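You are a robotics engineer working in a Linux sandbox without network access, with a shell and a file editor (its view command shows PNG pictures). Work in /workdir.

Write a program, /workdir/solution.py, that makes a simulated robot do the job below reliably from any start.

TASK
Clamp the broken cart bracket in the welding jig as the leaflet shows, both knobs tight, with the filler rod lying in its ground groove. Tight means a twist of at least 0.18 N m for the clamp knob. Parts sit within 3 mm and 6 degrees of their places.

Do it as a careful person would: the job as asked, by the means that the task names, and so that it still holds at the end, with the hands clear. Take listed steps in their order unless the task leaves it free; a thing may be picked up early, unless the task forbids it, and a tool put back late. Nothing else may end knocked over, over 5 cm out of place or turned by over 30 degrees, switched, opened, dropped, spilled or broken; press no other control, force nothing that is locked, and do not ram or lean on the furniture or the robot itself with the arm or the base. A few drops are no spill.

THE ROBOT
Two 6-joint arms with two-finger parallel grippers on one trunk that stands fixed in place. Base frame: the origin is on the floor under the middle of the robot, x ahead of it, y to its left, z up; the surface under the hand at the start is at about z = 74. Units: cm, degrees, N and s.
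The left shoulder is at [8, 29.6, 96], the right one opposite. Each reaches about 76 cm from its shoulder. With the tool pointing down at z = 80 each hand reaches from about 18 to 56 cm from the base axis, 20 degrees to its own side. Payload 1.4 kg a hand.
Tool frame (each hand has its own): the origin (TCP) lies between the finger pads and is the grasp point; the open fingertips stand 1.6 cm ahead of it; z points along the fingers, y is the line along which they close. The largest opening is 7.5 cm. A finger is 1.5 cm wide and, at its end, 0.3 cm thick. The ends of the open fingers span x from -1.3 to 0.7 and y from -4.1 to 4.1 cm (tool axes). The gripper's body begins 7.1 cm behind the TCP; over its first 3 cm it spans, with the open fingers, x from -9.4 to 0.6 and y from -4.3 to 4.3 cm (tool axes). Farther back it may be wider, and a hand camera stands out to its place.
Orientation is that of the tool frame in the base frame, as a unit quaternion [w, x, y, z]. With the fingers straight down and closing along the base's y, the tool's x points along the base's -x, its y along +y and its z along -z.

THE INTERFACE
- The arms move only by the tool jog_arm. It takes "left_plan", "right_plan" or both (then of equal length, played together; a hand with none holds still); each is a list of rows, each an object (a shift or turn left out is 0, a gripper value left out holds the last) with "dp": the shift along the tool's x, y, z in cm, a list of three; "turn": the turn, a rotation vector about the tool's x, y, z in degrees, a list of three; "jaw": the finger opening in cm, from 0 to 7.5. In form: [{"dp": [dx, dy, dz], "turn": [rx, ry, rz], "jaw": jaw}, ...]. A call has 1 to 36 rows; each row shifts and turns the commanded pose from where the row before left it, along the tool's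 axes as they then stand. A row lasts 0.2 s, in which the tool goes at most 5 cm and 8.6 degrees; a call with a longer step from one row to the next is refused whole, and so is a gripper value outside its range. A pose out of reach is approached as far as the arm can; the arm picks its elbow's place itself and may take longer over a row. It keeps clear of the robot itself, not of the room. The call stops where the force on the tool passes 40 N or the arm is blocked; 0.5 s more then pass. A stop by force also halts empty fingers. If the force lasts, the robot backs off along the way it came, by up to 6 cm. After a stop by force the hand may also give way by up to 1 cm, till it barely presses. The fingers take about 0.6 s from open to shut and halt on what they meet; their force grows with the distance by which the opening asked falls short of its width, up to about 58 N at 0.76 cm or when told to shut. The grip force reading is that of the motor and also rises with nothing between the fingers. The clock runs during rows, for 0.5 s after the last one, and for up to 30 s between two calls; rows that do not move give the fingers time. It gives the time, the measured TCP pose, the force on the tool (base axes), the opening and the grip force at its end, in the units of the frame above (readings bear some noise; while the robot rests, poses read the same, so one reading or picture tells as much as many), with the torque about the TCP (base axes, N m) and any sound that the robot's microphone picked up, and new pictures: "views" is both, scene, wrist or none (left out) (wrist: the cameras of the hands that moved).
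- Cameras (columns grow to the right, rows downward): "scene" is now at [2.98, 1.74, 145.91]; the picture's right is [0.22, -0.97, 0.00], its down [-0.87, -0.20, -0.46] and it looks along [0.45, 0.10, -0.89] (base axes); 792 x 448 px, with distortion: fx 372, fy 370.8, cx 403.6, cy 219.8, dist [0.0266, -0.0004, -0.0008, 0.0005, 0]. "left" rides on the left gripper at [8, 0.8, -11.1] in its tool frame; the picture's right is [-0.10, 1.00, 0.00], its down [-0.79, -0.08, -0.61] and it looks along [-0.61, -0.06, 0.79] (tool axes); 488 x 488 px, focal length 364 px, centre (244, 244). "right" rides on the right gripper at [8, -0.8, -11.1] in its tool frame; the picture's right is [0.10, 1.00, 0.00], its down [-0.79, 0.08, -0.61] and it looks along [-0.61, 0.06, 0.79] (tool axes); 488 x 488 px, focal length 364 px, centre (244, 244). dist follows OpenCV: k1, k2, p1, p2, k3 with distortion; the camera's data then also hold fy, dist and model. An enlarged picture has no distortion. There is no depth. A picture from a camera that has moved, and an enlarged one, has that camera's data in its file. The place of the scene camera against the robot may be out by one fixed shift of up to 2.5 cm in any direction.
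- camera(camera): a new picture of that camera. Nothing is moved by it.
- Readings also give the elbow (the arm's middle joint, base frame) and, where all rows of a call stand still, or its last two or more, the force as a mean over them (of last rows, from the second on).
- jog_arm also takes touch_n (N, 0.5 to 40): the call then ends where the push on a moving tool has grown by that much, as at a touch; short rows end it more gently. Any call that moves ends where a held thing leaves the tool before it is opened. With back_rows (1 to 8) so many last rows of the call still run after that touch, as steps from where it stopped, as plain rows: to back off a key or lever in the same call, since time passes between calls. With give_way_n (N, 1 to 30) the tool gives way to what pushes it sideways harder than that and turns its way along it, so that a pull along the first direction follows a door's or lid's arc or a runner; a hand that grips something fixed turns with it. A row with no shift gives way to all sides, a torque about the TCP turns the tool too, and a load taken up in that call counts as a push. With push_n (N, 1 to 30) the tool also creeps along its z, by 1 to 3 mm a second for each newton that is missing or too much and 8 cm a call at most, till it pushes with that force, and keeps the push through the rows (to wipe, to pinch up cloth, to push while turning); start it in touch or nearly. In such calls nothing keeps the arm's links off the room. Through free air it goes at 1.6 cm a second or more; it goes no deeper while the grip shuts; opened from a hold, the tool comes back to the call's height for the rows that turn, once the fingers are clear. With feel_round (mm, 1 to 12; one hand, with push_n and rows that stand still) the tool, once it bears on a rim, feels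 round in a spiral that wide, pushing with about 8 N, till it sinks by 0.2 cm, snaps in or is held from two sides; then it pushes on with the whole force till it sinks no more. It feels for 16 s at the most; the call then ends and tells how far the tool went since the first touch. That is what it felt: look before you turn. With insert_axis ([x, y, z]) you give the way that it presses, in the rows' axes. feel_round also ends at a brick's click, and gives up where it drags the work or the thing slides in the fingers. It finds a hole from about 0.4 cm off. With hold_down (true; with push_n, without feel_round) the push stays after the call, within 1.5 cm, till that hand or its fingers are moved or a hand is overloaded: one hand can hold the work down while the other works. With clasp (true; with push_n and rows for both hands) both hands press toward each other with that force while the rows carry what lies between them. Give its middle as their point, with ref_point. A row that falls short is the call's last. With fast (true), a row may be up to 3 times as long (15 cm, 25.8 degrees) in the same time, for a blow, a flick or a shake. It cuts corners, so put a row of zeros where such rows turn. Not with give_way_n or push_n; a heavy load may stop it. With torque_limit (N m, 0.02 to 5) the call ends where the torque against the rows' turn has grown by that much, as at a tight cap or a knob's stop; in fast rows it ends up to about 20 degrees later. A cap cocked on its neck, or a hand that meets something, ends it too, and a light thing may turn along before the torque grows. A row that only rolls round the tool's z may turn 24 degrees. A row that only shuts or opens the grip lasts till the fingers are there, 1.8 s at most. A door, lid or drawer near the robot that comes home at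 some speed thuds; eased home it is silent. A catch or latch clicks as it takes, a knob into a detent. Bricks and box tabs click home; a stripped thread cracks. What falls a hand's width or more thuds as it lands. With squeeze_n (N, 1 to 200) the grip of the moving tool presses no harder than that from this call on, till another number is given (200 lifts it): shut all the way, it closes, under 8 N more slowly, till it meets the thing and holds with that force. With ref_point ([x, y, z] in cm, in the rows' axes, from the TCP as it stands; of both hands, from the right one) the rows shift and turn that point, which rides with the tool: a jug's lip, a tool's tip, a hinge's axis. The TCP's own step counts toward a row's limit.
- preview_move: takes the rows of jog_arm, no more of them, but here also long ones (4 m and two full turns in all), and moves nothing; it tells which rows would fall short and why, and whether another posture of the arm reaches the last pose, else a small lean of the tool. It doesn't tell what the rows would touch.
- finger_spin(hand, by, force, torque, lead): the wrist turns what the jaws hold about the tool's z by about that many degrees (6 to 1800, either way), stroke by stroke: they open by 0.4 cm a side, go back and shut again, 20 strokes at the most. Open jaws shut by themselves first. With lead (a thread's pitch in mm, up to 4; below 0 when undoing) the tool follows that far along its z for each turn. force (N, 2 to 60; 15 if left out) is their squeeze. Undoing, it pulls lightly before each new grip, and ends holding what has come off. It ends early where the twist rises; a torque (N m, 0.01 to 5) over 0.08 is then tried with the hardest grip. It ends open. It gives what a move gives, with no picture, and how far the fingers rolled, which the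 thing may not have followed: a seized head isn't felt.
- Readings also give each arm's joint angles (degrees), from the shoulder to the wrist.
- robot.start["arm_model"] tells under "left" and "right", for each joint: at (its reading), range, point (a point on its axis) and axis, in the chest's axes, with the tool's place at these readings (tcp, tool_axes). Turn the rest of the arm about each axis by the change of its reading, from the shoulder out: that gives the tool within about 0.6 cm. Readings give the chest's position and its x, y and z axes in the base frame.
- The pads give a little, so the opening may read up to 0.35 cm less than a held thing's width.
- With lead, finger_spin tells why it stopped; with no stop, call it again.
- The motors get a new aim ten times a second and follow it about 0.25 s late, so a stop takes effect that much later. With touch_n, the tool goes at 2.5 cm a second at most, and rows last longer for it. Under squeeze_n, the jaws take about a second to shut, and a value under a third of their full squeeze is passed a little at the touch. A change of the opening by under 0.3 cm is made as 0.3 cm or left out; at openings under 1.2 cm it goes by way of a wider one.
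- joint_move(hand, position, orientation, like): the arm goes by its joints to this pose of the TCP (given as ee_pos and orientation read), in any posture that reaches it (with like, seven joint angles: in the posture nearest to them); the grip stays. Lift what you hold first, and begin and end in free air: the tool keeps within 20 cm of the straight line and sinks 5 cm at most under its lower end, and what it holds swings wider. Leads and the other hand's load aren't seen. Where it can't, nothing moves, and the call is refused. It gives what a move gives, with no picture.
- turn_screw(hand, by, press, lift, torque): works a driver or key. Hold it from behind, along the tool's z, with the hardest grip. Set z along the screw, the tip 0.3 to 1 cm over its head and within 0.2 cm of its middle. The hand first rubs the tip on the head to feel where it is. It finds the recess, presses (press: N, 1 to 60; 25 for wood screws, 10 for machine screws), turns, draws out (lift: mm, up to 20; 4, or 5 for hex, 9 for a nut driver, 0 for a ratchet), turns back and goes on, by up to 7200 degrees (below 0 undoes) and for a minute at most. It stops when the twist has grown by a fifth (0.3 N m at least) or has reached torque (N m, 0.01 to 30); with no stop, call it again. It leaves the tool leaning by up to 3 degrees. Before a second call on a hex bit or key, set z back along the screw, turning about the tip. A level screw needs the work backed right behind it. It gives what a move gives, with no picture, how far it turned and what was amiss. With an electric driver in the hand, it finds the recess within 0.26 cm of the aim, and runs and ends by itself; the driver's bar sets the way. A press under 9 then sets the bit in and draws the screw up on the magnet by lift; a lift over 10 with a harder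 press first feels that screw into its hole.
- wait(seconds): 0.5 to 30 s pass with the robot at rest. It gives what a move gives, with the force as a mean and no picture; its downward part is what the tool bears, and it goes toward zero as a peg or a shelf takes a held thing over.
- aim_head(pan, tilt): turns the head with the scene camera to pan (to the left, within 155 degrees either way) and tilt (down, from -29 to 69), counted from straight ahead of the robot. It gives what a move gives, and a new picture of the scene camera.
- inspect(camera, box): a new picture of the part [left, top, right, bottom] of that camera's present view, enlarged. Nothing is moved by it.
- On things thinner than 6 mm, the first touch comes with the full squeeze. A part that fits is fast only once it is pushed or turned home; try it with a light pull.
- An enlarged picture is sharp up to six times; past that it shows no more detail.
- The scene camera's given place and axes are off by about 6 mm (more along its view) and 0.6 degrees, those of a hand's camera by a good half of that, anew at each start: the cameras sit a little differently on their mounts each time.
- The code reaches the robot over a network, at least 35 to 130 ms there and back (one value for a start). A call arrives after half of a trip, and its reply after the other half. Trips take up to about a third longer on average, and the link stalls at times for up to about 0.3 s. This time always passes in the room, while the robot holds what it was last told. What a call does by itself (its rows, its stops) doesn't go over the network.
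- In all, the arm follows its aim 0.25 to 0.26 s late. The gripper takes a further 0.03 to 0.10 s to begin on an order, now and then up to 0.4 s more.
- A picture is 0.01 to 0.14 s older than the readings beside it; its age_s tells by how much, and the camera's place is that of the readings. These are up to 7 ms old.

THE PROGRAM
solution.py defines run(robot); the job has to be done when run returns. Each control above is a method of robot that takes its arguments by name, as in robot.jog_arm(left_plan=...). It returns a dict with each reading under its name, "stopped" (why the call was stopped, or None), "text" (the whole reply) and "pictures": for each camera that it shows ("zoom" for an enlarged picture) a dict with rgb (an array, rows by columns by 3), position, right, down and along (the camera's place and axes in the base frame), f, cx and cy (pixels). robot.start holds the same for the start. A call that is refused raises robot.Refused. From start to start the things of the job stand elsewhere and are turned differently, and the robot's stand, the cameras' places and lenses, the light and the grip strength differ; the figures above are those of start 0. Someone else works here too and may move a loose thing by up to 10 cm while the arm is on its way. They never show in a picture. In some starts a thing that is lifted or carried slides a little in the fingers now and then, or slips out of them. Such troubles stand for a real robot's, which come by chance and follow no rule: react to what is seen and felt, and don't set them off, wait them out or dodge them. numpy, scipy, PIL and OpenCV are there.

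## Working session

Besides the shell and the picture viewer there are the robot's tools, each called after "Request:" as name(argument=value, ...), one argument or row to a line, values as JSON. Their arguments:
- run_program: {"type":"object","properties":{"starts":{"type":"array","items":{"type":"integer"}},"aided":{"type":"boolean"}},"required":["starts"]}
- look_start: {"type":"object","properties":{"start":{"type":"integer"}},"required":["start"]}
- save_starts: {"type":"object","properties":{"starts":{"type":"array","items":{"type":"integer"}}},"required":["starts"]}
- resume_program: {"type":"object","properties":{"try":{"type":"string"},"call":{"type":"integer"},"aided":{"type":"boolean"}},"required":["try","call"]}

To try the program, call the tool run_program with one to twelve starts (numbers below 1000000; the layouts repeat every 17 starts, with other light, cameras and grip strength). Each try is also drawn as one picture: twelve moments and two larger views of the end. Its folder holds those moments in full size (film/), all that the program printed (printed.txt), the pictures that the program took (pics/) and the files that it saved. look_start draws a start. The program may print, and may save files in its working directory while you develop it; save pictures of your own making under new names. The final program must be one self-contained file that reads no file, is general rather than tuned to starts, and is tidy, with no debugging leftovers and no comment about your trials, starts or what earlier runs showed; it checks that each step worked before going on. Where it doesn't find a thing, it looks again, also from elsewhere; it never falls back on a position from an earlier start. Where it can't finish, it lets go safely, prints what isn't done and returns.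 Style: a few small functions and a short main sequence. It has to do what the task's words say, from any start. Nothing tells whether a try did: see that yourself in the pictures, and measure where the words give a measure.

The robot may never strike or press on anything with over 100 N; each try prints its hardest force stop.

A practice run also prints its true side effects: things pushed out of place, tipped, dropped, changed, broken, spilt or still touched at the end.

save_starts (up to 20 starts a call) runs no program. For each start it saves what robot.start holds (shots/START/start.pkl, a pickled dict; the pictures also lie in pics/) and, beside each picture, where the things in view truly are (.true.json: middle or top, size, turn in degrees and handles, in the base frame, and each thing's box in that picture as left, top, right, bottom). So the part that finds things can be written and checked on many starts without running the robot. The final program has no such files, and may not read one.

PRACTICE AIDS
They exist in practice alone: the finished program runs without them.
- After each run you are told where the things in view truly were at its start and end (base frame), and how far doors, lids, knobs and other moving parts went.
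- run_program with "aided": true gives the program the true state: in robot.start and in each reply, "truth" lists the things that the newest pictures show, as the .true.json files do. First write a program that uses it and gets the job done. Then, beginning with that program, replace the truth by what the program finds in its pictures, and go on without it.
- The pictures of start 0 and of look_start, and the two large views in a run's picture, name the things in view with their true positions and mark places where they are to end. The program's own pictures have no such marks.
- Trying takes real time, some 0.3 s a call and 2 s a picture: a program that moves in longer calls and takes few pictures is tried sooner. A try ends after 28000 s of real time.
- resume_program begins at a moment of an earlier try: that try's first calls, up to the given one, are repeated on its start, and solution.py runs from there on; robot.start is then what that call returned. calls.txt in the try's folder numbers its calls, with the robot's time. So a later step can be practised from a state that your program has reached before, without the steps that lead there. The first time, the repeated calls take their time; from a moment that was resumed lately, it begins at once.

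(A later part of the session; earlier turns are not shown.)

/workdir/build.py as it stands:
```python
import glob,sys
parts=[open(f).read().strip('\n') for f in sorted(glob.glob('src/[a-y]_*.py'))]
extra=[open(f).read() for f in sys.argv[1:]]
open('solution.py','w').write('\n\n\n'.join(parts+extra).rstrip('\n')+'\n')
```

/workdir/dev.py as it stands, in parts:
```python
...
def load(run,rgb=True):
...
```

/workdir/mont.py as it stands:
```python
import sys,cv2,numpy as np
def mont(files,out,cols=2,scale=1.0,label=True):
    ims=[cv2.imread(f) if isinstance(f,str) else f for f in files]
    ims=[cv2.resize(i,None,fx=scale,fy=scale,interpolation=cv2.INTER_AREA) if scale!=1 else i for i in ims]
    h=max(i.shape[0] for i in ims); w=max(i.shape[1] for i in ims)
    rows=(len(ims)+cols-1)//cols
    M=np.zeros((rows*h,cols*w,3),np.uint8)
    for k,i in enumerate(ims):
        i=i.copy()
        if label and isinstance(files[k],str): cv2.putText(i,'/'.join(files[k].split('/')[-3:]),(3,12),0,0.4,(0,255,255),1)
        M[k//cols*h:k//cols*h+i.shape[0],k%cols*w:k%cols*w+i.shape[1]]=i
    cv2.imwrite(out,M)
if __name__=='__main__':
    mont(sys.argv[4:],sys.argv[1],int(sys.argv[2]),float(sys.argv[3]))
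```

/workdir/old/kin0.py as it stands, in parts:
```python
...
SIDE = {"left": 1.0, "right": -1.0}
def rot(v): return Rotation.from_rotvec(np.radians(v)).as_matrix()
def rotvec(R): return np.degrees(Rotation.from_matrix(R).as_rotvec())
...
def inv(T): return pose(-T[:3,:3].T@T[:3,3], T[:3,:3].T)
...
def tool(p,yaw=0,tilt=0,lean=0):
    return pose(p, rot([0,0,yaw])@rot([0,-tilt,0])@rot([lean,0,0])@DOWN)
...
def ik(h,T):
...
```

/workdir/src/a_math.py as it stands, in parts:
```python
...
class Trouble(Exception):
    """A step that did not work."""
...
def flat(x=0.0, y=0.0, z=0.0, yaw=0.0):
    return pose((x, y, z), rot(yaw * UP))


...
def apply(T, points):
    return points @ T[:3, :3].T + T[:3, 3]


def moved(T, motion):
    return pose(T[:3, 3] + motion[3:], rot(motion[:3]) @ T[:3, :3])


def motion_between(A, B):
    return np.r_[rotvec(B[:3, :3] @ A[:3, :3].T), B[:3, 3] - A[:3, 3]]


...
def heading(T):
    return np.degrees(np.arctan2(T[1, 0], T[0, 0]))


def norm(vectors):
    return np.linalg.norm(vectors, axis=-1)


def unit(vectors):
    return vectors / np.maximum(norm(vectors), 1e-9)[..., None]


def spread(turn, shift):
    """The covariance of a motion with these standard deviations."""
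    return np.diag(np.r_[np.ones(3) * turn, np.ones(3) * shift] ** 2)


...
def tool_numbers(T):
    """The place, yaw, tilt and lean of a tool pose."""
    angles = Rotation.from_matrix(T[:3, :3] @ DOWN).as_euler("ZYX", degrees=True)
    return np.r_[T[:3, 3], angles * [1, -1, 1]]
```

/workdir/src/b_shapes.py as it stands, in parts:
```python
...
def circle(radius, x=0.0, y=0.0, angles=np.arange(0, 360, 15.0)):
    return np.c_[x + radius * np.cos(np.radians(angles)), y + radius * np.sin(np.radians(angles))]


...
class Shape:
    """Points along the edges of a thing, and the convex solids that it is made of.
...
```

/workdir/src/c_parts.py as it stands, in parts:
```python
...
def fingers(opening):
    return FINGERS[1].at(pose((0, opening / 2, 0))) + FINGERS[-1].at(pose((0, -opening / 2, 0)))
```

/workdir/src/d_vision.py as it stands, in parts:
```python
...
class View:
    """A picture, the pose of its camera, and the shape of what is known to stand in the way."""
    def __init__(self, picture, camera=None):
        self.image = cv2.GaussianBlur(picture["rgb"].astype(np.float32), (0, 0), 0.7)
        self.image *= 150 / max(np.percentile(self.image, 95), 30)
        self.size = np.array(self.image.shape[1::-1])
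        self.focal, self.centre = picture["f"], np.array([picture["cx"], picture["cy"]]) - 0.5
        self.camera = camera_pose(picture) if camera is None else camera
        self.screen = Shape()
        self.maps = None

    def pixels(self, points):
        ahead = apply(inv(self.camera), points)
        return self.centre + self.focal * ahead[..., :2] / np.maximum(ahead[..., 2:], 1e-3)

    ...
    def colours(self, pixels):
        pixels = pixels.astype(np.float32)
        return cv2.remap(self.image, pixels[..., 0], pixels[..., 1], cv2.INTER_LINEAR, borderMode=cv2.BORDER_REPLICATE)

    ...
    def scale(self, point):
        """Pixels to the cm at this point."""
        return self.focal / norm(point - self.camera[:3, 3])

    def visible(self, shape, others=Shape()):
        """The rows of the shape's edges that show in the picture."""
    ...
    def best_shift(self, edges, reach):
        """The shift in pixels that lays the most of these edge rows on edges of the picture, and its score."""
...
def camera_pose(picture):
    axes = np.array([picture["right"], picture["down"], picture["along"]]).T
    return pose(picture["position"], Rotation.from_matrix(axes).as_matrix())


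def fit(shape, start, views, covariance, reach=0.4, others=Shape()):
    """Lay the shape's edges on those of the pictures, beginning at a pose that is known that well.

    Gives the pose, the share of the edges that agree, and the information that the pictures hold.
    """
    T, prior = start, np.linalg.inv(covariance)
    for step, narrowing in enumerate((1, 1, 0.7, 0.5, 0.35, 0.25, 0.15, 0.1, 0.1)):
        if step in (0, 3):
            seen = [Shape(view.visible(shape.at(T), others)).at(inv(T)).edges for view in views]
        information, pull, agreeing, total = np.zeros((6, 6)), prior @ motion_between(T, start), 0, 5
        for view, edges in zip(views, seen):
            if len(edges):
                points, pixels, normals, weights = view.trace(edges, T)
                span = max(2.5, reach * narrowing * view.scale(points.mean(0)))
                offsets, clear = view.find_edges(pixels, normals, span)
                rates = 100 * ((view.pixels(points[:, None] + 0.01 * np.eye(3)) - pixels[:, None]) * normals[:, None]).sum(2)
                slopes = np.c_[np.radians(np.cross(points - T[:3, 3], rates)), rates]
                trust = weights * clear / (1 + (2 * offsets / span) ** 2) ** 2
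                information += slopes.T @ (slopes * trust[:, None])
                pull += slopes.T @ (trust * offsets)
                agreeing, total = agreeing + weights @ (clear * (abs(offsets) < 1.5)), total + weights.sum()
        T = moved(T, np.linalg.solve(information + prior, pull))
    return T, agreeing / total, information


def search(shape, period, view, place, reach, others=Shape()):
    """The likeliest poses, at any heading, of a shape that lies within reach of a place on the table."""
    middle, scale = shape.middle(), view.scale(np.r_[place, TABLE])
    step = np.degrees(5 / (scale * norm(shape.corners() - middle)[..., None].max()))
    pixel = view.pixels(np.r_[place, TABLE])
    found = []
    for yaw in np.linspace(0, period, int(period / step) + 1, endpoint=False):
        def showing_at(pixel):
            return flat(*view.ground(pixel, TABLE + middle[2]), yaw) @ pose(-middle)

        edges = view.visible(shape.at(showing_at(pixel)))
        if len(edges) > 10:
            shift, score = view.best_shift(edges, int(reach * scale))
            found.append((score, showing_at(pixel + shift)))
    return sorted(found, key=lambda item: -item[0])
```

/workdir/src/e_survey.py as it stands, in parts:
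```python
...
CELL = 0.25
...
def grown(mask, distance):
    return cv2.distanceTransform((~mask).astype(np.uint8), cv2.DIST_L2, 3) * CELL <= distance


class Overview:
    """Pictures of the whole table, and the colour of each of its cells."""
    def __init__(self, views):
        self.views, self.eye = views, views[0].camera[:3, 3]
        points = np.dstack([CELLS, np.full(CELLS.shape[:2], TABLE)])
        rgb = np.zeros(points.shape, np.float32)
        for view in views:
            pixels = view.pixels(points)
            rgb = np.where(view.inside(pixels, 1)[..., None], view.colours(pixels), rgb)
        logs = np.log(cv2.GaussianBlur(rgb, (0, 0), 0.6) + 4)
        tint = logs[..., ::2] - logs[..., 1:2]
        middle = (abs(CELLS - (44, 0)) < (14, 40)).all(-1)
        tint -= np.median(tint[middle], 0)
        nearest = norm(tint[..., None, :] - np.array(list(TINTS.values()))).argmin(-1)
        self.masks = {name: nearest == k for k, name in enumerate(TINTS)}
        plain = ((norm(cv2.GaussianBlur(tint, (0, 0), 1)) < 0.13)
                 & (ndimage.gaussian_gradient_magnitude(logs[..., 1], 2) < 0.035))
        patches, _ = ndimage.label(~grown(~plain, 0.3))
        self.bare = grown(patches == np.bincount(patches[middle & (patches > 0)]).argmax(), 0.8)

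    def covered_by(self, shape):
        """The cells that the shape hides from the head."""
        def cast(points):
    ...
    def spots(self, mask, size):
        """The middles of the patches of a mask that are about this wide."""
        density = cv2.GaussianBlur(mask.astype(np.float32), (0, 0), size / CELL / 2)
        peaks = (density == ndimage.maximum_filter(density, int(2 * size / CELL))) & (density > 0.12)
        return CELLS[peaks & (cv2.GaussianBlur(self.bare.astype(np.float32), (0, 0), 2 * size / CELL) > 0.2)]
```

View /workdir/v/a.png

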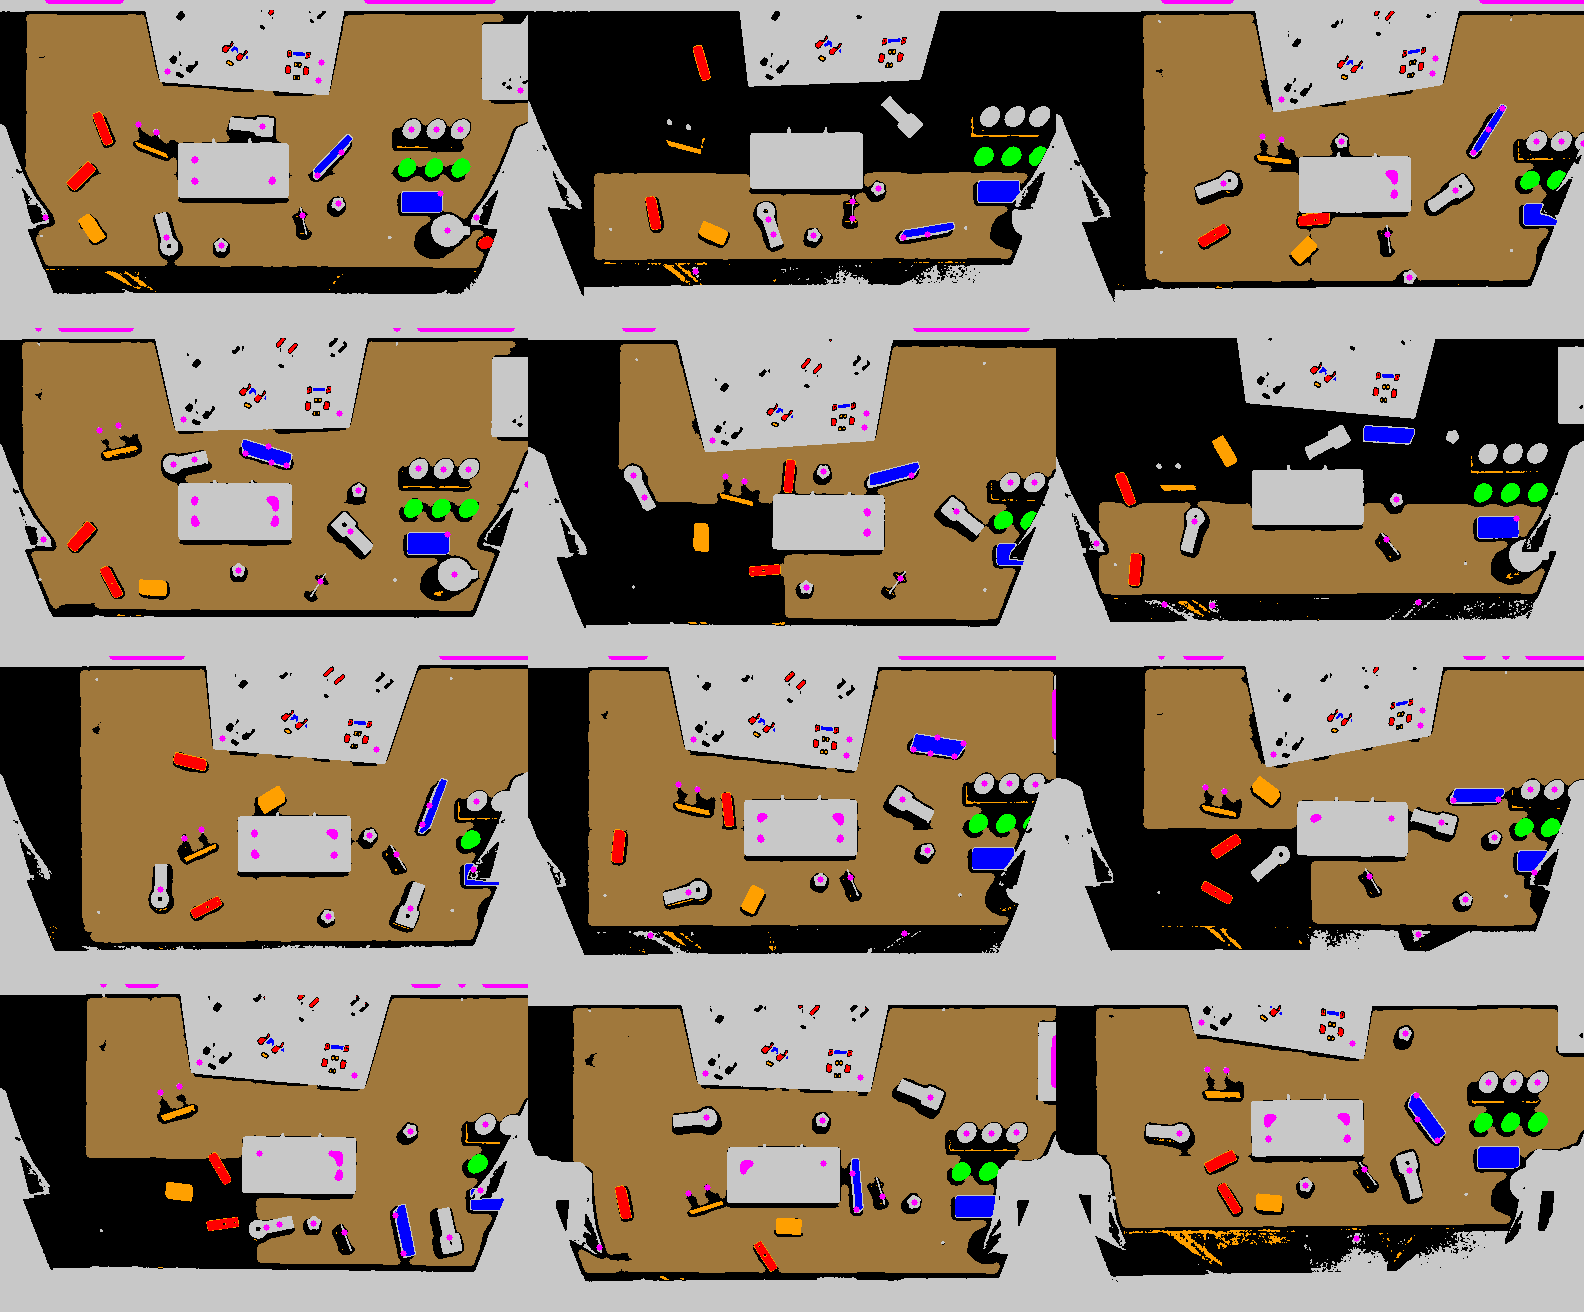

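```bash
cd /workdir
python3 - <<'E'
s=open('src/e_survey.py').read()
s=s.replace('view.colours(pixels), rgb)','view.colours(pixels) / view.gain, rgb)')
s=s.replace('''        patches, _ = ndimage.label(~grown(~plain, 0.3))
        self.bare = grown(patches == np.bincount(patches[middle & (patches > 0)]).argmax(), 0.8)
''','''        patches, _ = ndimage.label(~grown(~plain, 0.3))
        bright = logs[..., 1] > np.median(logs[middle, 1]) - 0.25
        table = np.bincount(patches[bright], minlength=patches.max() + 1) * CELL ** 2 > 60
        self.bare = grown(table[patches] & (patches > 0), 0.8)
''')
open('src/e_survey.py','w').write(s)
s=open('src/d_vision.py').read()
s=s.replace('''        self.image *= 150 / max(np.percentile(self.image, 95), 30)
''','''        self.gain = 150 / max(float(np.percentile(self.image, 95)), 30)
        self.image *= self.gain
''')
s=s.replace('''def fit(shape, start, views, covariance, reach=0.4, others=Shape()):
    """Lay the shape's edges on those of the pictures, beginning at a pose that is known that well.
''','''def fit(shape, expected, views, covariance, reach=0.4, others=Shape(), start=None):
    """Lay the shape's edges on those of the pictures, near a pose that is known with that covariance.
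''')
s=s.replace("T, prior = start, np.linalg.inv(covariance)","T, prior = expected if start is None else start, np.linalg.inv(covariance)")
s=s.replace("motion_between(T, start)","motion_between(T, expected)")
s=s.replace('''def search(shape''','''def sweep(shape, expected, view, covariance, distance, turns=(0,), others=Shape()):
    """Like fit, for a shape that may be that far off across the picture, and turned in it."""
    place, sight = expected[:3, 3], unit(expected[:3, 3] - view.camera[:3, 3])
    depth, results = apply(inv(view.camera), place)[2], []
    for turn in turns:
        T = moved(expected, np.r_[turn * sight, 0, 0, 0])
        edges = view.visible(shape.at(T), others)
        if len(edges):
            shift, _ = view.best_shift(edges, int(distance * view.scale(place)))
            T = pose(view.camera[:3, :2] @ shift * depth / view.focal) @ T
        results.append(fit(shape, expected, [view], covariance, 0.3 + distance / 10, others, T))
    return max(results, key=lambda result: result[1])


def search(shape''')
open('src/d_vision.py','w').write(s)
E
cat > src/f_arm.py <<'E'
# ---------------------------------------------------------------- the arms

UPPER_ARM, FOREARM = 26.4, 25.22
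ERROR_SPREAD = np.r_[1.5, 1.5, 2, 4, 2, 2, 2, 2, 1, 0.3, 0.5, 0.5, 0.5]


def posture(side, T):
    """For tool poses: the joints' places and axes, and how many cm (or 5 degrees) are left to a limit."""
    x, z = T[..., :3, 0], T[..., :3, 2]
    base = np.broadcast_to([6.0, 30.0 * side, 96.0], x.shape)
    hand = T[..., :3, 3] - 16.63 * z - 4.4 * x
    out = unit((hand - base) * [1, 1, 0])
    across = np.cross(UP, out)
    link = unit(z - across * (z * across).sum(-1, keepdims=True))
    swivel = np.cross(across, link)
    shoulder, wrist = base + 2 * out, hand - 7.4 * link
    span, line = norm(wrist - shoulder)[..., None], unit(wrist - shoulder)
    along = np.minimum((UPPER_ARM ** 2 - FOREARM ** 2 + span ** 2) / (2 * span), UPPER_ARM)
    elbow = shoulder + along * line + np.sqrt(np.maximum(UPPER_ARM ** 2 - along ** 2, 0)) * np.cross(line, across)

    def angle(a, b, axis):
        return np.degrees(np.arctan2((np.cross(a, b) * axis).sum(-1), (a * b).sum(-1)))

    spare = np.min([UPPER_ARM + FOREARM - span[..., 0],
                    (88 - abs(angle(wrist - elbow, link, across) - 13.76)) / 5,
                    (88 - abs(angle(link, z, swivel))) / 5,
                    (118 - abs(angle(swivel, x, z))) / 5], axis=0)
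    places = np.stack([base, shoulder, elbow, wrist, hand, hand], -2)
    return places, np.stack([0 * x + UP, across, across, across, swivel, z], -2), spare


class Arm:
    """One arm. Its readings are off by errors that it learns from pictures; `pose` is the corrected one."""

    def __init__(self, robot, name):
        self.robot, self.name, self.side = robot, name, SIDE[name]
        axes = [[-0.0975 * self.side, 0.9952, 0], [-0.787, -0.0771 * self.side, -0.612],
                [-0.609, -0.0597 * self.side, 0.7908]]
        self.mount = camera_pose(dict(zip(("right", "down", "along"), axes), position=(8.05, 0.78 * self.side, -11.05)))
        self.lens = {**robot.start["pictures"][name]}
        self.errors, self.sightings = np.zeros(len(ERROR_SPREAD)), []
        self.note(robot.start)

    def note(self, reply):
        w, x, y, z = reply[self.name + "_orientation"]
        self.read = pose(reply[self.name + "_ee_pos"], Rotation.from_quat([x, y, z, w]).as_matrix())
        self.opening = reply[self.name + "_width"]
        self.force = np.array(reply[self.name + "_wrist_force"])
        return reply

    @property
    def pose(self):
        return self.error_at(self.read)[0] @ self.read

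    def error_at(self, read, point=np.zeros(3)):
        """The motion from a read pose to the true one, and how a point on the tool moves with each error.

        The errors are an offset of each joint, a shift of the base, and the sag of the middle joints.
        """
        places, axes, _ = posture(self.side, read)
        levers = np.cross(apply(read, np.array([-3.0, 0, -9])) - places, -UP)
        loads = (levers * axes).sum(1)[1:5] / 10
        turns = self.errors[:6] + np.r_[0, self.errors[9:] * loads, 0]
        error = pose(self.errors[6:9])
        for place, axis, turn in zip(places, axes, turns):
            error = error @ pose(place, rot(turn * axis)) @ pose(-place)
        slopes = np.c_[axes, np.radians(np.cross(axes, point - places))]
        return error, np.vstack([slopes, np.eye(6)[3:], slopes[1:5] * loads[:, None]]).T

    def reading_for(self, target):
        read = target
        for _ in range(4):
            read = inv(self.error_at(read)[0]) @ target
        return read

    def learn(self, seen, known, information):
        """Take into account that a thing at a known pose showed at another."""
        weight = np.linalg.inv(np.linalg.inv(information / 10 + 0.01 * np.eye(6)) + spread(0.15, 0.08))
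        self.sightings.append((self.read, inv(self.pose) @ seen, known, weight))
        for _ in range(3):
            curvature, pull = np.diag(ERROR_SPREAD ** -2), -self.errors / ERROR_SPREAD ** 2
            for read, relative, known, weight in self.sightings[-40:]:
                error, slopes = self.error_at(read, known[:3, 3])
                curvature = curvature + slopes.T @ weight @ slopes
                pull = pull + slopes.T @ weight @ motion_between(error @ read @ relative, known)
            self.errors = self.errors + np.linalg.solve(curvature, pull)

    def shape(self):
        return (fingers(self.opening) + PALM + CAMERA_BOX).at(self.pose)

    def look(self, point=None, width=None):
        """A picture from the hand: the whole of it, or a part this wide around a point."""
        camera = self.pose @ self.mount
        if point is None:
            picture = self.robot.camera(camera=self.name)["pictures"][self.name]
        else:
            picture = enlarge(self.robot, self.name, View(self.lens, camera), point, width)
        view = View(picture, camera)
        view.screen = (fingers(self.opening) + PALM).at(self.pose)
        return view

    def rows(self, path):
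        """The rows that lead through these true poses."""
        reads = [self.read] + [self.reading_for(T) for T in path]
        steps = [inv(a) @ b for a, b in zip(reads, reads[1:])]
        return [{"dp": step[:3, 3].tolist(), "turn": rotvec(step[:3, :3]).tolist()} for step in steps]

    def jog(self, rows, **options):
        for first in range(0, len(rows), 36):
            reply = self.note(self.robot.jog_arm(**{self.name + "_plan": rows[first:first + 36]}, **options))
            if reply["stopped"]:
                break
        return reply

    def move(self, target, pace=1.0, **options):
        return self.jog(self.rows(path_between(self.pose, target, pace)) + [{}], **options)

    def grip(self, opening, **options):
        return self.jog([{"jaw": float(np.clip(opening, 0, 7.5))}], **options)


def path_between(A, B, pace=1.0):
    """Tool poses from A to B that keep a held thing level, a row apart."""
    a, b = tool_numbers(A), tool_numbers(B)
    count = int(max(norm((b - a)[:3]) / 3.2, norm((b - a)[3:]) / 5.5) / pace) + 1
    shares = np.linspace(0, 1, count + 1)[1:]
    shares -= np.sin(2 * np.pi * shares) / 20
    return [tool(n[:3], *n[3:]) for n in a + shares[:, None] * (b - a)]
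E
cat >> src/d_vision.py <<'E'


def enlarge(robot, camera, whole, point, width):
    """A new picture of what lies within this width around a point, out of a camera's whole view."""
    size = whole.size * np.clip(width * whole.scale(point) / whole.size[1], 1 / 6, 1)
    corner = np.clip(whole.pixels(point) - size / 2, 0, whole.size - size)
    box = [int(round(n)) for n in (*corner, *(corner + size))]
    return robot.inspect(camera=camera, box=box)["pictures"]["zoom"]
E
cat > src/g_bench.py <<'E'
# ---------------------------------------------------------------- the bench

class Bench:
    """The robot and what it knows of the jig, the parts and the table."""

    def __init__(self, robot):
        self.robot = robot
        self.arms = [Arm(robot, name) for name in SIDE]
        self.jig, self.head, self.head_error = None, None, np.eye(4)
        self.things = []

    def park(self, arm):
        arm.move(tool((20, 32 * arm.side, 110), -25 * arm.side, 15))

    def look(self, point, width):
        """A picture from the head of what lies within this width around a point."""
        picture = enlarge(self.robot, "scene", self.head, np.asarray(point, float), width)
        return View(picture, self.head_error @ camera_pose(picture))

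    def overview(self):
        corners = self.head.pixels(np.array([[x, y, TABLE] for x in (16, 84) for y in (-56, 56)]))
        low, high = np.maximum(corners.min(0), 0), np.minimum(corners.max(0), self.head.size)
        views = []
        for tile in itertools.product((0, 0.47), repeat=2):
            corner = low + tile * (high - low)
            box = [int(n) for n in (*corner, *(corner + 0.53 * (high - low)))]
            picture = self.robot.inspect(camera="scene", box=box)["pictures"]["zoom"]
            views.append(View(picture, self.head_error @ camera_pose(picture)))
        return Overview(views)

    def find_jig(self):
        """Find the jig, and put the head camera's pose right by it."""
        for pan, tilt in ((0, 58), (8, 54), (-8, 62)):
            self.head = View(self.robot.aim_head(pan=pan, tilt=tilt)["pictures"]["scene"])
            overview, shape = self.overview(), SHAPES["jig"]
            guesses = [T for spot in overview.spots(overview.masks["grey"], 8)
                       for _, T in search(shape, 360, self.head, spot, 6)[:2]]
            fits = [fit(shape, T, overview.views, spread([0.5, 0.5, 4], [1, 1, 1.5]), 0.8) for T in guesses]
            seen, score, _ = max(fits, key=lambda result: result[1], default=(None, 0, None))
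            if score > 0.55:
                seen, _, _ = fit(shape, seen, [self.look(seen[:3, 3] + 2 * UP, 19)], spread(0.5, 1))
                self.jig = flat(*seen[:2, 3], TABLE, heading(seen))
                self.head_error = self.jig @ inv(seen)
                self.head.camera = self.head_error @ self.head.camera
                return
        raise Trouble("the jig was not found")

    def fixture(self):
        """The jig with the parts that are in it, in its own frame."""
        return sum((SHAPES[t.kind].at(inv(self.jig) @ t.pose) for t in self.things if t.placed), SHAPES["jig"])


def calibrate_camera(arm):
    """Find where the hand's camera sits from the fingers in its pictures."""
    covariance = spread(0.25, 0.35)
    for opening in (6.5, 4, 1.5):
        arm.grip(opening)
        view = arm.look()
        view.screen, view.size[1] = Shape(), 320
        seen, score, information = sweep(fingers(arm.opening), arm.pose, view, covariance, 0.8)
        DBG('mount', arm.name, opening, arm.opening, score, (inv(seen) @ view.camera)[:3, 3], view=view, shapes=[fingers(arm.opening).at(seen)])
        if score > 0.3:
            arm.mount = inv(seen) @ view.camera
            covariance = np.linalg.inv(np.linalg.inv(covariance) + information / 10)


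def sight_jig(bench, arm, view, distance, turns=(0,)):
    seen, score, information = sweep(bench.fixture(), bench.jig, view, spread(3, 3), distance, turns)
    DBG('jig', arm.name, score, motion_between(bench.jig, seen), view=view, shapes=[bench.fixture().at(seen)])
    if score > 0.4:
        arm.learn(seen, bench.jig, information)
    return score > 0.4


def calibrate(bench, arm):
    """Learn the arm's errors by looking at the jig from several sides."""
    middle = bench.jig[:3, 3] + 3 * UP
    sight_jig(bench, arm, arm.look(middle, 55), 10, (-6, -3, 0, 3, 6))
    for k, (yaw, tilt, distance) in enumerate(((35, 10, 36), (5, 20, 28), (80, 20, 26), (40, 0, 25))):
        T = tool((0, 0, 0), -yaw * arm.side, tilt)
        arm.move(pose(middle - apply(T @ arm.mount, distance * unit(np.array([0, -0.2, 1])))) @ T)
        if k == 0:
            calibrate_camera(arm)
            arm.grip(7.5)
        sight_jig(bench, arm, arm.look(), 4, (-3, 0, 3))
E
cat > dbg.py <<'E'
import pickle, time, os, traceback
np.set_printoptions(precision=2, suppress=True, linewidth=200)
_N = [0]; _OUT = []; _ROBOT = [None]; _T0 = time.time()
def _draw(view, shapes, scale=1.5):
    im=cv2.resize(np.clip(view.image[:,:,::-1]*1.3,0,255).astype(np.uint8),None,fx=scale,fy=scale,interpolation=cv2.INTER_CUBIC)
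    for i,s in enumerate(shapes):
        uv=view.pixels(view.visible(s,sum([x for x in shapes if x is not s],Shape()))[:,:3])
        for p in (uv+0.5)*scale-0.5: cv2.circle(im,tuple((p*16).round().astype(int).tolist()),8,[(0,255,0),(0,255,255),(255,0,255),(255,255,0)][i%4],-1,cv2.LINE_AA,4)
    return im
def DBG(*a, view=None, views=(), shapes=()):
    r=_ROBOT[0]
    line=f'[{len(r.log)-1} {time.time()-_T0:.0f}s] '+' '.join(f'{x:.2f}' if isinstance(x,(float,np.floating)) else str(x) for x in a)
    for v in ([view] if view is not None else views):
        _N[0]+=1; cv2.imwrite(f'd{_N[0]:03d}.jpg',_draw(v,shapes),[1,88]); line+=f' d{_N[0]:03d}'
    _OUT.append(line)
class Log:
    def __init__(s,robot):
        s.r=robot; s.Refused=robot.Refused; s.start=robot.start; s.log=[('start',{},s.strip(robot.start))]; s.spent={}; s.truth={}
    def strip(s,r):
        return {k:({c:{a:b for a,b in p.items() if a!='rgb'} for c,p in v.items()} if k=='pictures' else v) for k,v in r.items()}
    def __getattr__(s,n):
        f=getattr(s.r,n)
        def g(**k):
            t=time.time(); r=f(**k); s.log.append((n,k,s.strip(r))); e=s.spent.setdefault(n,[0,0]); e[0]+=1; e[1]+=time.time()-t
            if r.get('stopped'): DBG('   stop',n,r['stopped'])
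            return r
        return g
def logged(f):
    def run(robot):
        robot=_ROBOT[0]=Log(robot)
        try: f(robot)
        except Exception: DBG(traceback.format_exc()); print(traceback.format_exc()[-600:])
        finally:
            DBG('spent',{k:(v[0],round(v[1])) for k,v in robot.spent.items()})
            pickle.dump(robot.log,open('log.pkl','wb')); open('dbg.txt','w').write('\n'.join(_OUT)+'\n')
    return run
E
cat > x1.py <<'E'
@logged
def run(robot):
    bench=Bench(robot)
    for arm in bench.arms: bench.park(arm); arm.grip(0)
    bench.find_jig(); DBG('jig',bench.jig[:3,3],heading(bench.jig),motion_between(bench.jig,bench.head_error@bench.jig))
    for arm in bench.arms:
        calibrate(bench,arm); DBG('errors',arm.errors)
        for read,rel,known,w in arm.sightings: DBG('  res',motion_between(arm.error_at(read)[0]@read@rel,known))
        bench.park(arm); arm.grip(0)
        v=arm.look(bench.jig[:3,3]+3*UP,14); sight_jig(bench,arm,v,2)
E
python3 - <<'E'
from dev import *
exec(open('old/kin0.py').read().split('class Log')[0].split('def ik')[1].join(['def ik','']))
L=load('006_start0',False)
for e in L[1:60:9]:
    r=e[2]
    if 'left_ee_pos' in r:
        a=Arm.__new__(Arm); a.name='left'; a.note(r); pl,ax,sp=posture(1,a.read); print(pl[2],r['left_elbow'],sp,r['left_joint angles'])
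print(posture(1,np.array([tool((50,0,78),y,20) for y in (-140,-90,0,90)]))[2], [ik('left',tool((50,0,78),y,20)) for y in (-140,-90,0,90)])
print(tool_numbers(tool((1,2,3),-120,33,5)))
E
python3 build.py dbg.py x1.py
```

```text
[ -1.78  28.1  120.43] [-1.8, 28.11, 120.39] 0.23618007495706764 [-13.7, -22.3, 0.0, 115.3, 86.8, 90.1, -13.9]
[ 19.68  20.22 117.85] [19.7, 20.21, 117.8] 10.512162919908441 [35.5, 34.2, 0.0, 88.2, 34.9, 79.8, -22.5]
[ 12.02  25.17 121.77] [11.99, 25.19, 121.8] 9.69802341782563 [38.7, 12.5, 0.0, 108.8, 39.5, 95.6, 17.4]
[ 21.66  18.08 115.6 ] [21.59, 18.1, 115.6] 5.83696175791659 [37.3, 41.9, 0.0, 69.0, 56.9, 99.3, 36.5]
[ -1.36  28.15 120.6 ] [-1.4, 28.11, 120.58] 0.4195794062696706 [-14.1, -21.4, 0.0, 115.3, 85.9, 89.6, -14.5]
[ -1.4   28.13 120.58] [-1.4, 28.11, 120.58] 0.4258522923521781 [-14.1, -21.4, 0.0, 115.3, 85.9, 89.6, -14.5]
[ -1.4   28.13 120.58] [-1.4, 28.11, 120.58] 0.4258522923521781 [-14.1, -21.4, 0.0, 115.3, 85.9, 89.6, -14.5]
[-1.27  2.24  3.35 -2.44] [None, array([ 32.88,  66.  ,   0.  ,  47.68,  55.14,  73.31, -55.47]), array([ 35.25,  62.34,   0.  ,  55.26,  45.85, 101.39,  33.59]), None]
[   1.    2.    3. -120.   33.    5.]
```

Request:
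run_program(
  starts=[0,3,8],
)

```text
start 0: the program ran to its end; ended at 59 s after 48 calls; force stops 0; side effects: none; picture: runs/008_start0/film.png
truly, at the start (base frame, cm): backing block middle [31.6, 0.7, 75.0], turned 177.0 degrees; heel bar middle [41.0, -15.5, 75.4], turned -175.0 degrees; locating pin middle [37.3, 23.4, 77.2], turned -73.0 degrees; locating pin middle [38.6, 19.2, 77.2], turned -73.0 degrees; round bracket half middle [57.0, 23.2, 75.0], turned 96.0 degrees; square bracket half middle [63.1, -30.6, 75.0], turned -112.0 degrees; clamp strap middle [37.5, 41.2, 74.5], turned 102.0 degrees; clamp strap middle [24.4, 6.3, 74.5], turned -57.0 degrees; filler rod middle [39.8, -21.3, 75.6], turned -73.0 degrees; clamp knob middle [37.0, -29.0, 75.1], turned 79.0 degrees; clamp knob middle [56.5, -7.3, 75.1], turned -80.0 degrees; drink holder middle [27.5, -48.8, 76.8], turned -90.0 degrees; console lid middle [36.5, -44.5, 75.2], turned -90.0 degrees; ball cup middle [44.5, -40.5, 75.1], turned -90.0 degrees; ball cup middle [44.5, -47.1, 75.1], turned -90.0 degrees; pin block middle [37.9, 21.3, 75.1], turned -73.0 degrees
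truly, at the end (base frame, cm): backing block middle [31.6, 0.7, 75.0], turned 177.0 degrees; heel bar middle [41.0, -15.5, 75.4], turned -175.0 degrees; locating pin middle [37.3, 23.4, 77.2], turned -73.0 degrees; locating pin middle [38.6, 19.2, 77.2], turned -73.0 degrees; round bracket half middle [57.0, 23.2, 75.0], turned 96.0 degrees; square bracket half middle [63.1, -30.6, 75.0], turned -112.0 degrees; clamp strap middle [37.5, 41.2, 74.5], turned 102.0 degrees; clamp strap middle [24.4, 6.3, 74.5], turned -57.0 degrees; filler rod middle [39.8, -21.3, 75.6], turned -73.0 degrees; clamp knob middle [37.0, -29.0, 75.1], turned 79.0 degrees; clamp knob middle [56.5, -7.3, 75.1], turned -80.0 degrees; drink holder middle [27.5, -48.8, 76.8], turned -90.0 degrees; pin block middle [37.9, 21.3, 75.1], turned -73.0 degrees; rod rest middle [39.8, -21.3, 74.8], turned -73.0 degrees; console lid middle [36.5, -44.5, 75.2], turned -90.0 degrees; ball cup middle [44.5, -40.5, 75.1], turned -90.0 degrees

start 3: the program ran to its end; ended at 53 s after 48 calls; force stops 0; side effects: none; picture: runs/008_start3/film.png
truly, at the start (base frame, cm): backing block middle [28.0, 4.4, 75.0], turned -136.0 degrees; heel bar middle [56.5, -40.3, 75.4], turned 148.0 degrees; locating pin middle [52.2, 13.6, 77.2], turned -98.0 degrees; locating pin middle [51.6, 9.2, 77.2], turned -98.0 degrees; round bracket half middle [43.4, 25.3, 75.0], turned 110.0 degrees; square bracket half middle [41.1, -31.0, 75.0], turned -55.0 degrees; clamp strap middle [31.8, 26.8, 74.5], turned -150.0 degrees; clamp strap middle [35.5, 2.0, 74.5], turned -175.0 degrees; filler rod middle [30.4, -16.0, 75.6], turned -84.0 degrees; clamp knob middle [53.7, -4.7, 75.1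], turned 156.0 degrees; clamp knob middle [21.1, -20.9, 75.1], turned 58.0 degrees; rod rest middle [30.4, -16.0, 74.8], turned -84.0 degrees; pin block middle [51.9, 11.4, 75.1], turned -98.0 degrees
truly, at the end (base frame, cm): backing block middle [28.0, 4.4, 75.0], turned -136.0 degrees; heel bar middle [56.5, -40.3, 75.4], turned 148.0 degrees; locating pin middle [52.2, 13.6, 77.2], turned -98.0 degrees; locating pin middle [51.6, 9.2, 77.2], turned -98.0 degrees; round bracket half middle [43.4, 25.3, 75.0], turned 110.0 degrees; square bracket half middle [41.1, -31.0, 75.0], turned -55.0 degrees; clamp strap middle [31.8, 26.8, 74.5], turned -150.0 degrees; clamp strap middle [35.5, 2.0, 74.5], turned -175.0 degrees; filler rod middle [30.4, -16.0, 75.6], turned -84.0 degrees; clamp knob middle [53.7, -4.7, 75.1], turned 156.0 degrees; clamp knob middle [21.1, -20.9, 75.1], turned 58.0 degrees; rod rest middle [30.4, -16.0, 74.8], turned -84.0 degrees; console lid middle [36.5, -54.5, 75.2], turned -90.0 degrees; drink holder middle [27.5, -58.8, 76.8], turned -90.0 degrees; pin block middle [51.9, 11.4, 75.1], turned -98.0 degrees

start 8: the program ran to its end; ended at 57 s after 48 calls; force stops 0; side effects: none; picture: runs/008_start8/film.png
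truly, at the start (base frame, cm): backing block middle [60.4, 22.3, 75.0], turned 121.0 degrees; heel bar middle [63.8, -17.6, 75.4], turned -94.0 degrees; locating pin middle [53.4, 35.9, 77.2], turned -90.0 degrees; locating pin middle [53.4, 31.5, 77.2], turned -90.0 degrees; round bracket half middle [40.8, 30.0, 75.0], turned 165.0 degrees; square bracket half middle [61.7, -2.9, 75.0], turned -62.0 degrees; clamp strap middle [31.6, 44.6, 74.5], turned 85.0 degrees; filler rod middle [37.1, -18.0, 75.6], turned -52.0 degrees; clamp knob middle [62.9, -33.2, 75.1], turned -101.0 degrees; clamp knob middle [47.6, -19.6, 75.1], turned -123.0 degrees; drink holder middle [32.5, -48.8, 76.8], turned -90.0 degrees; console lid middle [41.5, -44.5, 75.2], turned -90.0 degrees; ball cup middle [49.5, -40.5, 75.1], turned -90.0 degrees; ball cup middle [49.5, -47.1, 75.1], turned -90.0 degrees; stem cap middle [31.5, -60.5, 74.7], turned -90.0 degrees; rod rest middle [37.1, -18.0, 74.8], turned -52.0 degrees
truly, at the end (base frame, cm): backing block middle [60.4, 22.3, 75.0], turned 121.0 degrees; heel bar middle [63.8, -17.6, 75.4], turned -94.0 degrees; locating pin middle [53.4, 35.9, 77.2], turned -90.0 degrees; locating pin middle [53.4, 31.5, 77.2], turned -90.0 degrees; round bracket half middle [40.8, 30.0, 75.0], turned 165.0 degrees; square bracket half middle [61.7, -2.9, 75.0], turned -62.0 degrees; clamp strap middle [31.6, 44.6, 74.5], turned 85.0 degrees; clamp strap middle [51.6, 47.0, 74.5], turned 111.0 degrees; filler rod middle [37.1, -18.0, 75.6], turned -52.0 degrees; clamp knob middle [62.9, -33.2, 75.1], turned -101.0 degrees; clamp knob middle [47.6, -19.6, 75.1], turned -123.0 degrees; rod rest middle [37.1, -18.0, 74.8], turned -52.0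 degrees; drink holder middle [32.5, -48.8, 76.8], turned -90.0 degrees; console lid middle [41.5, -44.5, 75.2], turned -90.0 degrees; ball cup middle [49.5, -40.5, 75.1], turned -90.0 degrees; pin block middle [53.4, 33.7, 75.1], turned -90.0 degrees
```

```bash
cd /workdir; for s in 0 3 8; do cat runs/008_start$s/dbg.txt; done; ls -la --time-style=full-iso runs/008_start*/dbg.txt solution.py
```

```text
[10 17s] jig [42.94  1.9  74.  ] -0.17 [ 0.31  0.09  0.   -0.    0.   -0.4 ]
[11 18s] jig left 0.89 [-0.37 -5.61  1.4   4.78 -0.16  1.56] d001
[14 20s] mount left 6.50 6.52 0.94 [  8.05   0.62 -11.32] d002
[16 21s] mount left 4 4.01 0.93 [  8.04   0.61 -11.34] d003
[18 22s] mount left 1.50 1.50 0.92 [  8.04   0.6  -11.34] d004
[20 23s] jig left 0.89 [-0.41 -0.59  0.04 -0.33 -0.43  0.28] d005
[22 24s] jig left 0.85 [ 0.05 -0.12 -0.15 -0.16  0.1   0.09] d006
[24 27s] jig left 0.83 [-0.06  0.17  0.04 -0.14 -0.03 -0.12] d007
[26 29s] jig left 0.90 [-0.15 -0.15 -0.24 -0.17  0.01 -0.24] d008
[26 29s] errors [ 0.46 -0.1  -1.62  5.99  0.59  1.8   1.39  0.16  0.09  0.17  0.47  0.07  0.19]
[26 29s]   res [ 0.23 -0.12 -0.01 -0.04  0.07  0.12]
[26 29s]   res [ 0.11  0.02 -0.05 -0.1  -0.01 -0.01]
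[26 29s]   res [ 0.03  0.02  0.09 -0.03 -0.05 -0.08]
[26 29s]   res [ 0.11 -0.1  -0.07  0.05  0.02  0.01]
[26 29s]   res [0.21 0.25 0.19 0.06 0.05 0.08]
[29 31s] jig left 0.76 [ 0.31 -0.09 -0.16  0.17 -0.   -0.  ] d009
[30 32s] jig right 0.81 [-1.68 -3.1   1.09  2.41 -0.41 -1.25] d010
[33 34s] mount right 6.50 6.48 0.91 [  8.23  -0.82 -11.41] d011
[35 35s] mount right 4 3.97 0.88 [  8.21  -0.82 -11.4 ] d012
[37 36s] mount right 1.50 1.48 0.90 [  8.21  -0.8  -11.41] d013
[39 37s] jig right 0.82 [ 1.09  0.3  -0.23 -0.44  0.02  1.16] d014
[41 39s] jig right 0.80 [-0.13  1.13 -0.08  0.04 -0.13  0.07] d015
[43 41s] jig right 0.76 [ 0.51  0.62 -0.13 -0.09 -0.06 -0.03] d016
[45 43s] jig right 0.82 [-0.    0.92  0.12 -0.47 -0.27 -0.5 ] d017
[45 43s] errors [-1.65  0.75 -2.65  2.56 -0.66 -0.79 -0.33  0.22  1.15  0.25  0.86 -0.12  0.29]
[45 43s]   res [ 0.28  0.24 -0.31 -0.15 -0.15  0.35]
[45 43s]   res [-0.26 -0.57 -0.   -0.02 -0.13 -0.13]
[45 43s]   res [ 0.12 -0.87  0.06 -0.03  0.07 -0.12]
[45 43s]   res [-0.41 -0.5   0.12  0.06  0.04 -0.06]
[45 43s]   res [-0.32 -0.49 -0.11  0.09 -0.01  0.09]
[48 45s] jig right 0.65 [-0.12  0.11  0.11  0.14  0.3   0.38] d018
[48 45s] spent {'jog_arm': (24, 17), 'aim_head': (1, 1), 'inspect': (9, 6), 'camera': (14, 7)}
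[10 11s] jig [44.96 -8.71 74.  ] 0.29 [-0.02  0.28 -0.    0.    0.    0.25]
[11 12s] jig left 0.86 [ 0.85  2.42 -1.31 -3.33  0.77 -1.94] d001
[14 15s] mount left 6.50 6.49 0.91 [  7.68   0.64 -10.88] d002
[16 15s] mount left 4 3.98 0.95 [  7.69   0.66 -10.88] d003
[18 16s] mount left 1.50 1.50 0.93 [  7.7    0.68 -10.89] d004
[20 17s] jig left 0.89 [-0.69 -0.26 -0.64  0.28 -0.41  0.38] d005
[22 19s] jig left 0.84 [ 0.03  0.17 -0.33  0.14  0.09  0.06] d006
[24 22s] jig left 0.86 [-0.27  0.2   0.03 -0.01 -0.08  0.  ] d007
[26 23s] jig left 0.88 [ 2.31  2.91 -0.26 -1.94  1.63 -1.96] d008
[26 23s] errors [ 0.27 -4.58 -2.46 -5.43  0.78 -1.53  1.45 -1.25  0.46 -0.02  3.74  0.25  0.93]
[26 23s]   res [ 0.39  0.65 -0.29 -0.6   0.93  1.18]
[26 23s]   res [ 1.2   0.3   0.32 -0.42  0.46 -0.33]
[26 23s]   res [ 0.76 -0.09  0.39 -0.11 -0.34 -0.13]
[26 23s]   res [ 0.73 -0.11  0.12  0.22 -0.01 -0.23]
[26 23s]   res [-0.74 -1.81  0.38  0.34 -0.17  0.49]
[29 25s] jig left 0.75 [-0.75 -0.76 -0.37  0.62 -1.42 -1.21] d009
[30 26s] jig right 0.85 [-0.92  5.26 -0.32 -4.35 -0.81 -3.04] d010
[33 28s] mount right 6.50 6.49 0.91 [  7.73  -0.48 -10.57] d011
[35 29s] mount right 4 4.01 0.94 [  7.74  -0.48 -10.61] d012
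[37 30s] mount right 1.50 1.50 0.93 [  7.75  -0.47 -10.62] d013
[39 31s] jig right 0.86 [-0.13  0.12 -0.12  0.48  0.48  0.27] d014
[41 32s] jig right 0.82 [-0.13  0.17  0.06  0.14 -0.11  0.12] d015
[43 34s] jig right 0.84 [ 0.37 -0.02 -0.29 -0.01 -0.    0.06] d016
[45 36s] jig right 0.89 [ 0.15 -0.18  0.02 -0.01  0.03 -0.09] d017
[45 36s] errors [-0.46 -0.68  0.55 -6.11  0.43 -1.09 -1.01 -0.44  0.95  0.07  0.22 -0.09  0.26]
[45 36s]   res [-0.16  0.27 -0.18 -0.01  0.08  0.01]
[45 36s]   res [-0.06 -0.01 -0.06  0.   -0.1   0.1 ]
[45 36s]   res [ 0.07  0.01 -0.12 -0.06  0.03 -0.04]
[45 36s]   res [-0.23 -0.02  0.23  0.01 -0.01 -0.04]
[45 36s]   res [-0.11  0.13 -0.02  0.01 -0.02  0.04]
[48 38s] jig right 0.74 [-0.18 -0.18 -0.09  0.17  0.31 -0.27] d018
[48 38s] spent {'jog_arm': (24, 17), 'aim_head': (1, 1), 'inspect': (9, 5), 'camera': (14, 7)}
[10 14s] jig [48.77  2.91 74.  ] 0.11 [ 0.29 -0.37 -0.   -0.   -0.    0.38]
[11 15s] jig left 0.90 [ 0.98 -1.63 -1.3   0.43 -0.52 -0.2 ] d001
[14 17s] mount left 6.50 6.53 0.94 [  7.55   0.35 -10.77] d002
[16 18s] mount left 4 4.05 0.91 [  7.59   0.37 -10.79] d003
[18 19s] mount left 1.50 1.54 0.87 [  7.59   0.36 -10.81] d004
[20 20s] jig left 0.89 [-0.92 -0.35 -0.02  0.31 -0.94  0.35] d005
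[22 22s] jig left 0.87 [ 0.17  0.41 -0.09 -0.12  0.27  0.13] d006
[24 25s] jig left 0.85 [-0.27  0.42  0.16 -0.17 -0.09 -0.2 ] d007
[26 26s] jig left 0.88 [-0.27  0.29 -0.06 -0.03 -0.04 -0.09] d008
[26 26s] errors [ 1.46 -0.98 -0.57  1.02  0.8   0.07  0.33  0.43  0.89  0.35  0.61 -0.17  0.31]
[26 26s]   res [-0.17  0.12  0.03  0.21 -0.22 -0.13]
[26 26s]   res [ 0.27 -0.31  0.03 -0.11  0.13 -0.02]
[26 26s]   res [ 0.01 -0.13  0.12 -0.04 -0.09 -0.12]
[26 26s]   res [ 0.28 -0.2  -0.11  0.08  0.05  0.1 ]
[26 26s]   res [ 0.23 -0.24  0.05  0.01  0.04  0.04]
[29 29s] jig left 0.81 [-0.23 -0.23  0.01  0.37 -0.5   0.25] d009
[30 30s] jig right 0.85 [ 1.68 -1.15  1.81 -0.23  1.53  0.43] d010
[33 32s] mount right 6.50 6.53 0.90 [  7.97  -0.89 -11.23] d011
[35 33s] mount right 4 4.03 0.91 [  7.96  -0.91 -11.24] d012
[37 34s] mount right 1.50 1.54 0.90 [  7.97  -0.9  -11.24] d013
[39 35s] jig right 0.86 [ 0.3  -0.17  0.18  0.62 -0.7   0.58] d014
[41 36s] jig right 0.85 [-0.01 -0.21  0.04  0.11 -0.13  0.13] d015
[43 39s] jig right 0.81 [ 0.3  -0.19 -0.14 -0.01 -0.18 -0.06] d016
[45 40s] jig right 0.82 [-0.04 -0.09  0.13 -0.32 -0.16 -0.17] d017
[45 40s] errors [ 0.42  0.28 -0.94  0.38  2.08  1.96 -0.05  0.82  0.69  0.09  0.23  0.1   0.15]
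[45 40s]   res [-0.07  0.21 -0.   -0.28 -0.33  0.31]
[45 40s]   res [-0.17  0.05 -0.09 -0.02 -0.1   0.06]
[45 40s]   res [ 0.02  0.12 -0.06 -0.07  0.06 -0.07]
[45 40s]   res [-0.24  0.03  0.12  0.02  0.08 -0.  ]
[45 40s]   res [-0.06  0.16 -0.11  0.08  0.    0.03]
[48 43s] jig right 0.74 [-0.13 -0.23  0.21  0.25  0.37 -0.02] d018
[48 43s] spent {'jog_arm': (24, 17), 'aim_head': (1, 1), 'inspect': (9, 6), 'camera': (14, 7)}
-rw-r--r-- 1 agent agent  2061 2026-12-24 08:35:19.250020007 +0000 runs/008_start0/dbg.txt
-rw-r--r-- 1 agent agent  2066 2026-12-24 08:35:12.432967757 +0000 runs/008_start3/dbg.txt
-rw-r--r-- 1 agent agent  2066 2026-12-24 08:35:16.904082727 +0000 runs/008_start8/dbg.txt
-rw-r--r-- 1 agent agent 35178 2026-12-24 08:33:50.583760299 +0000 solution.py
```

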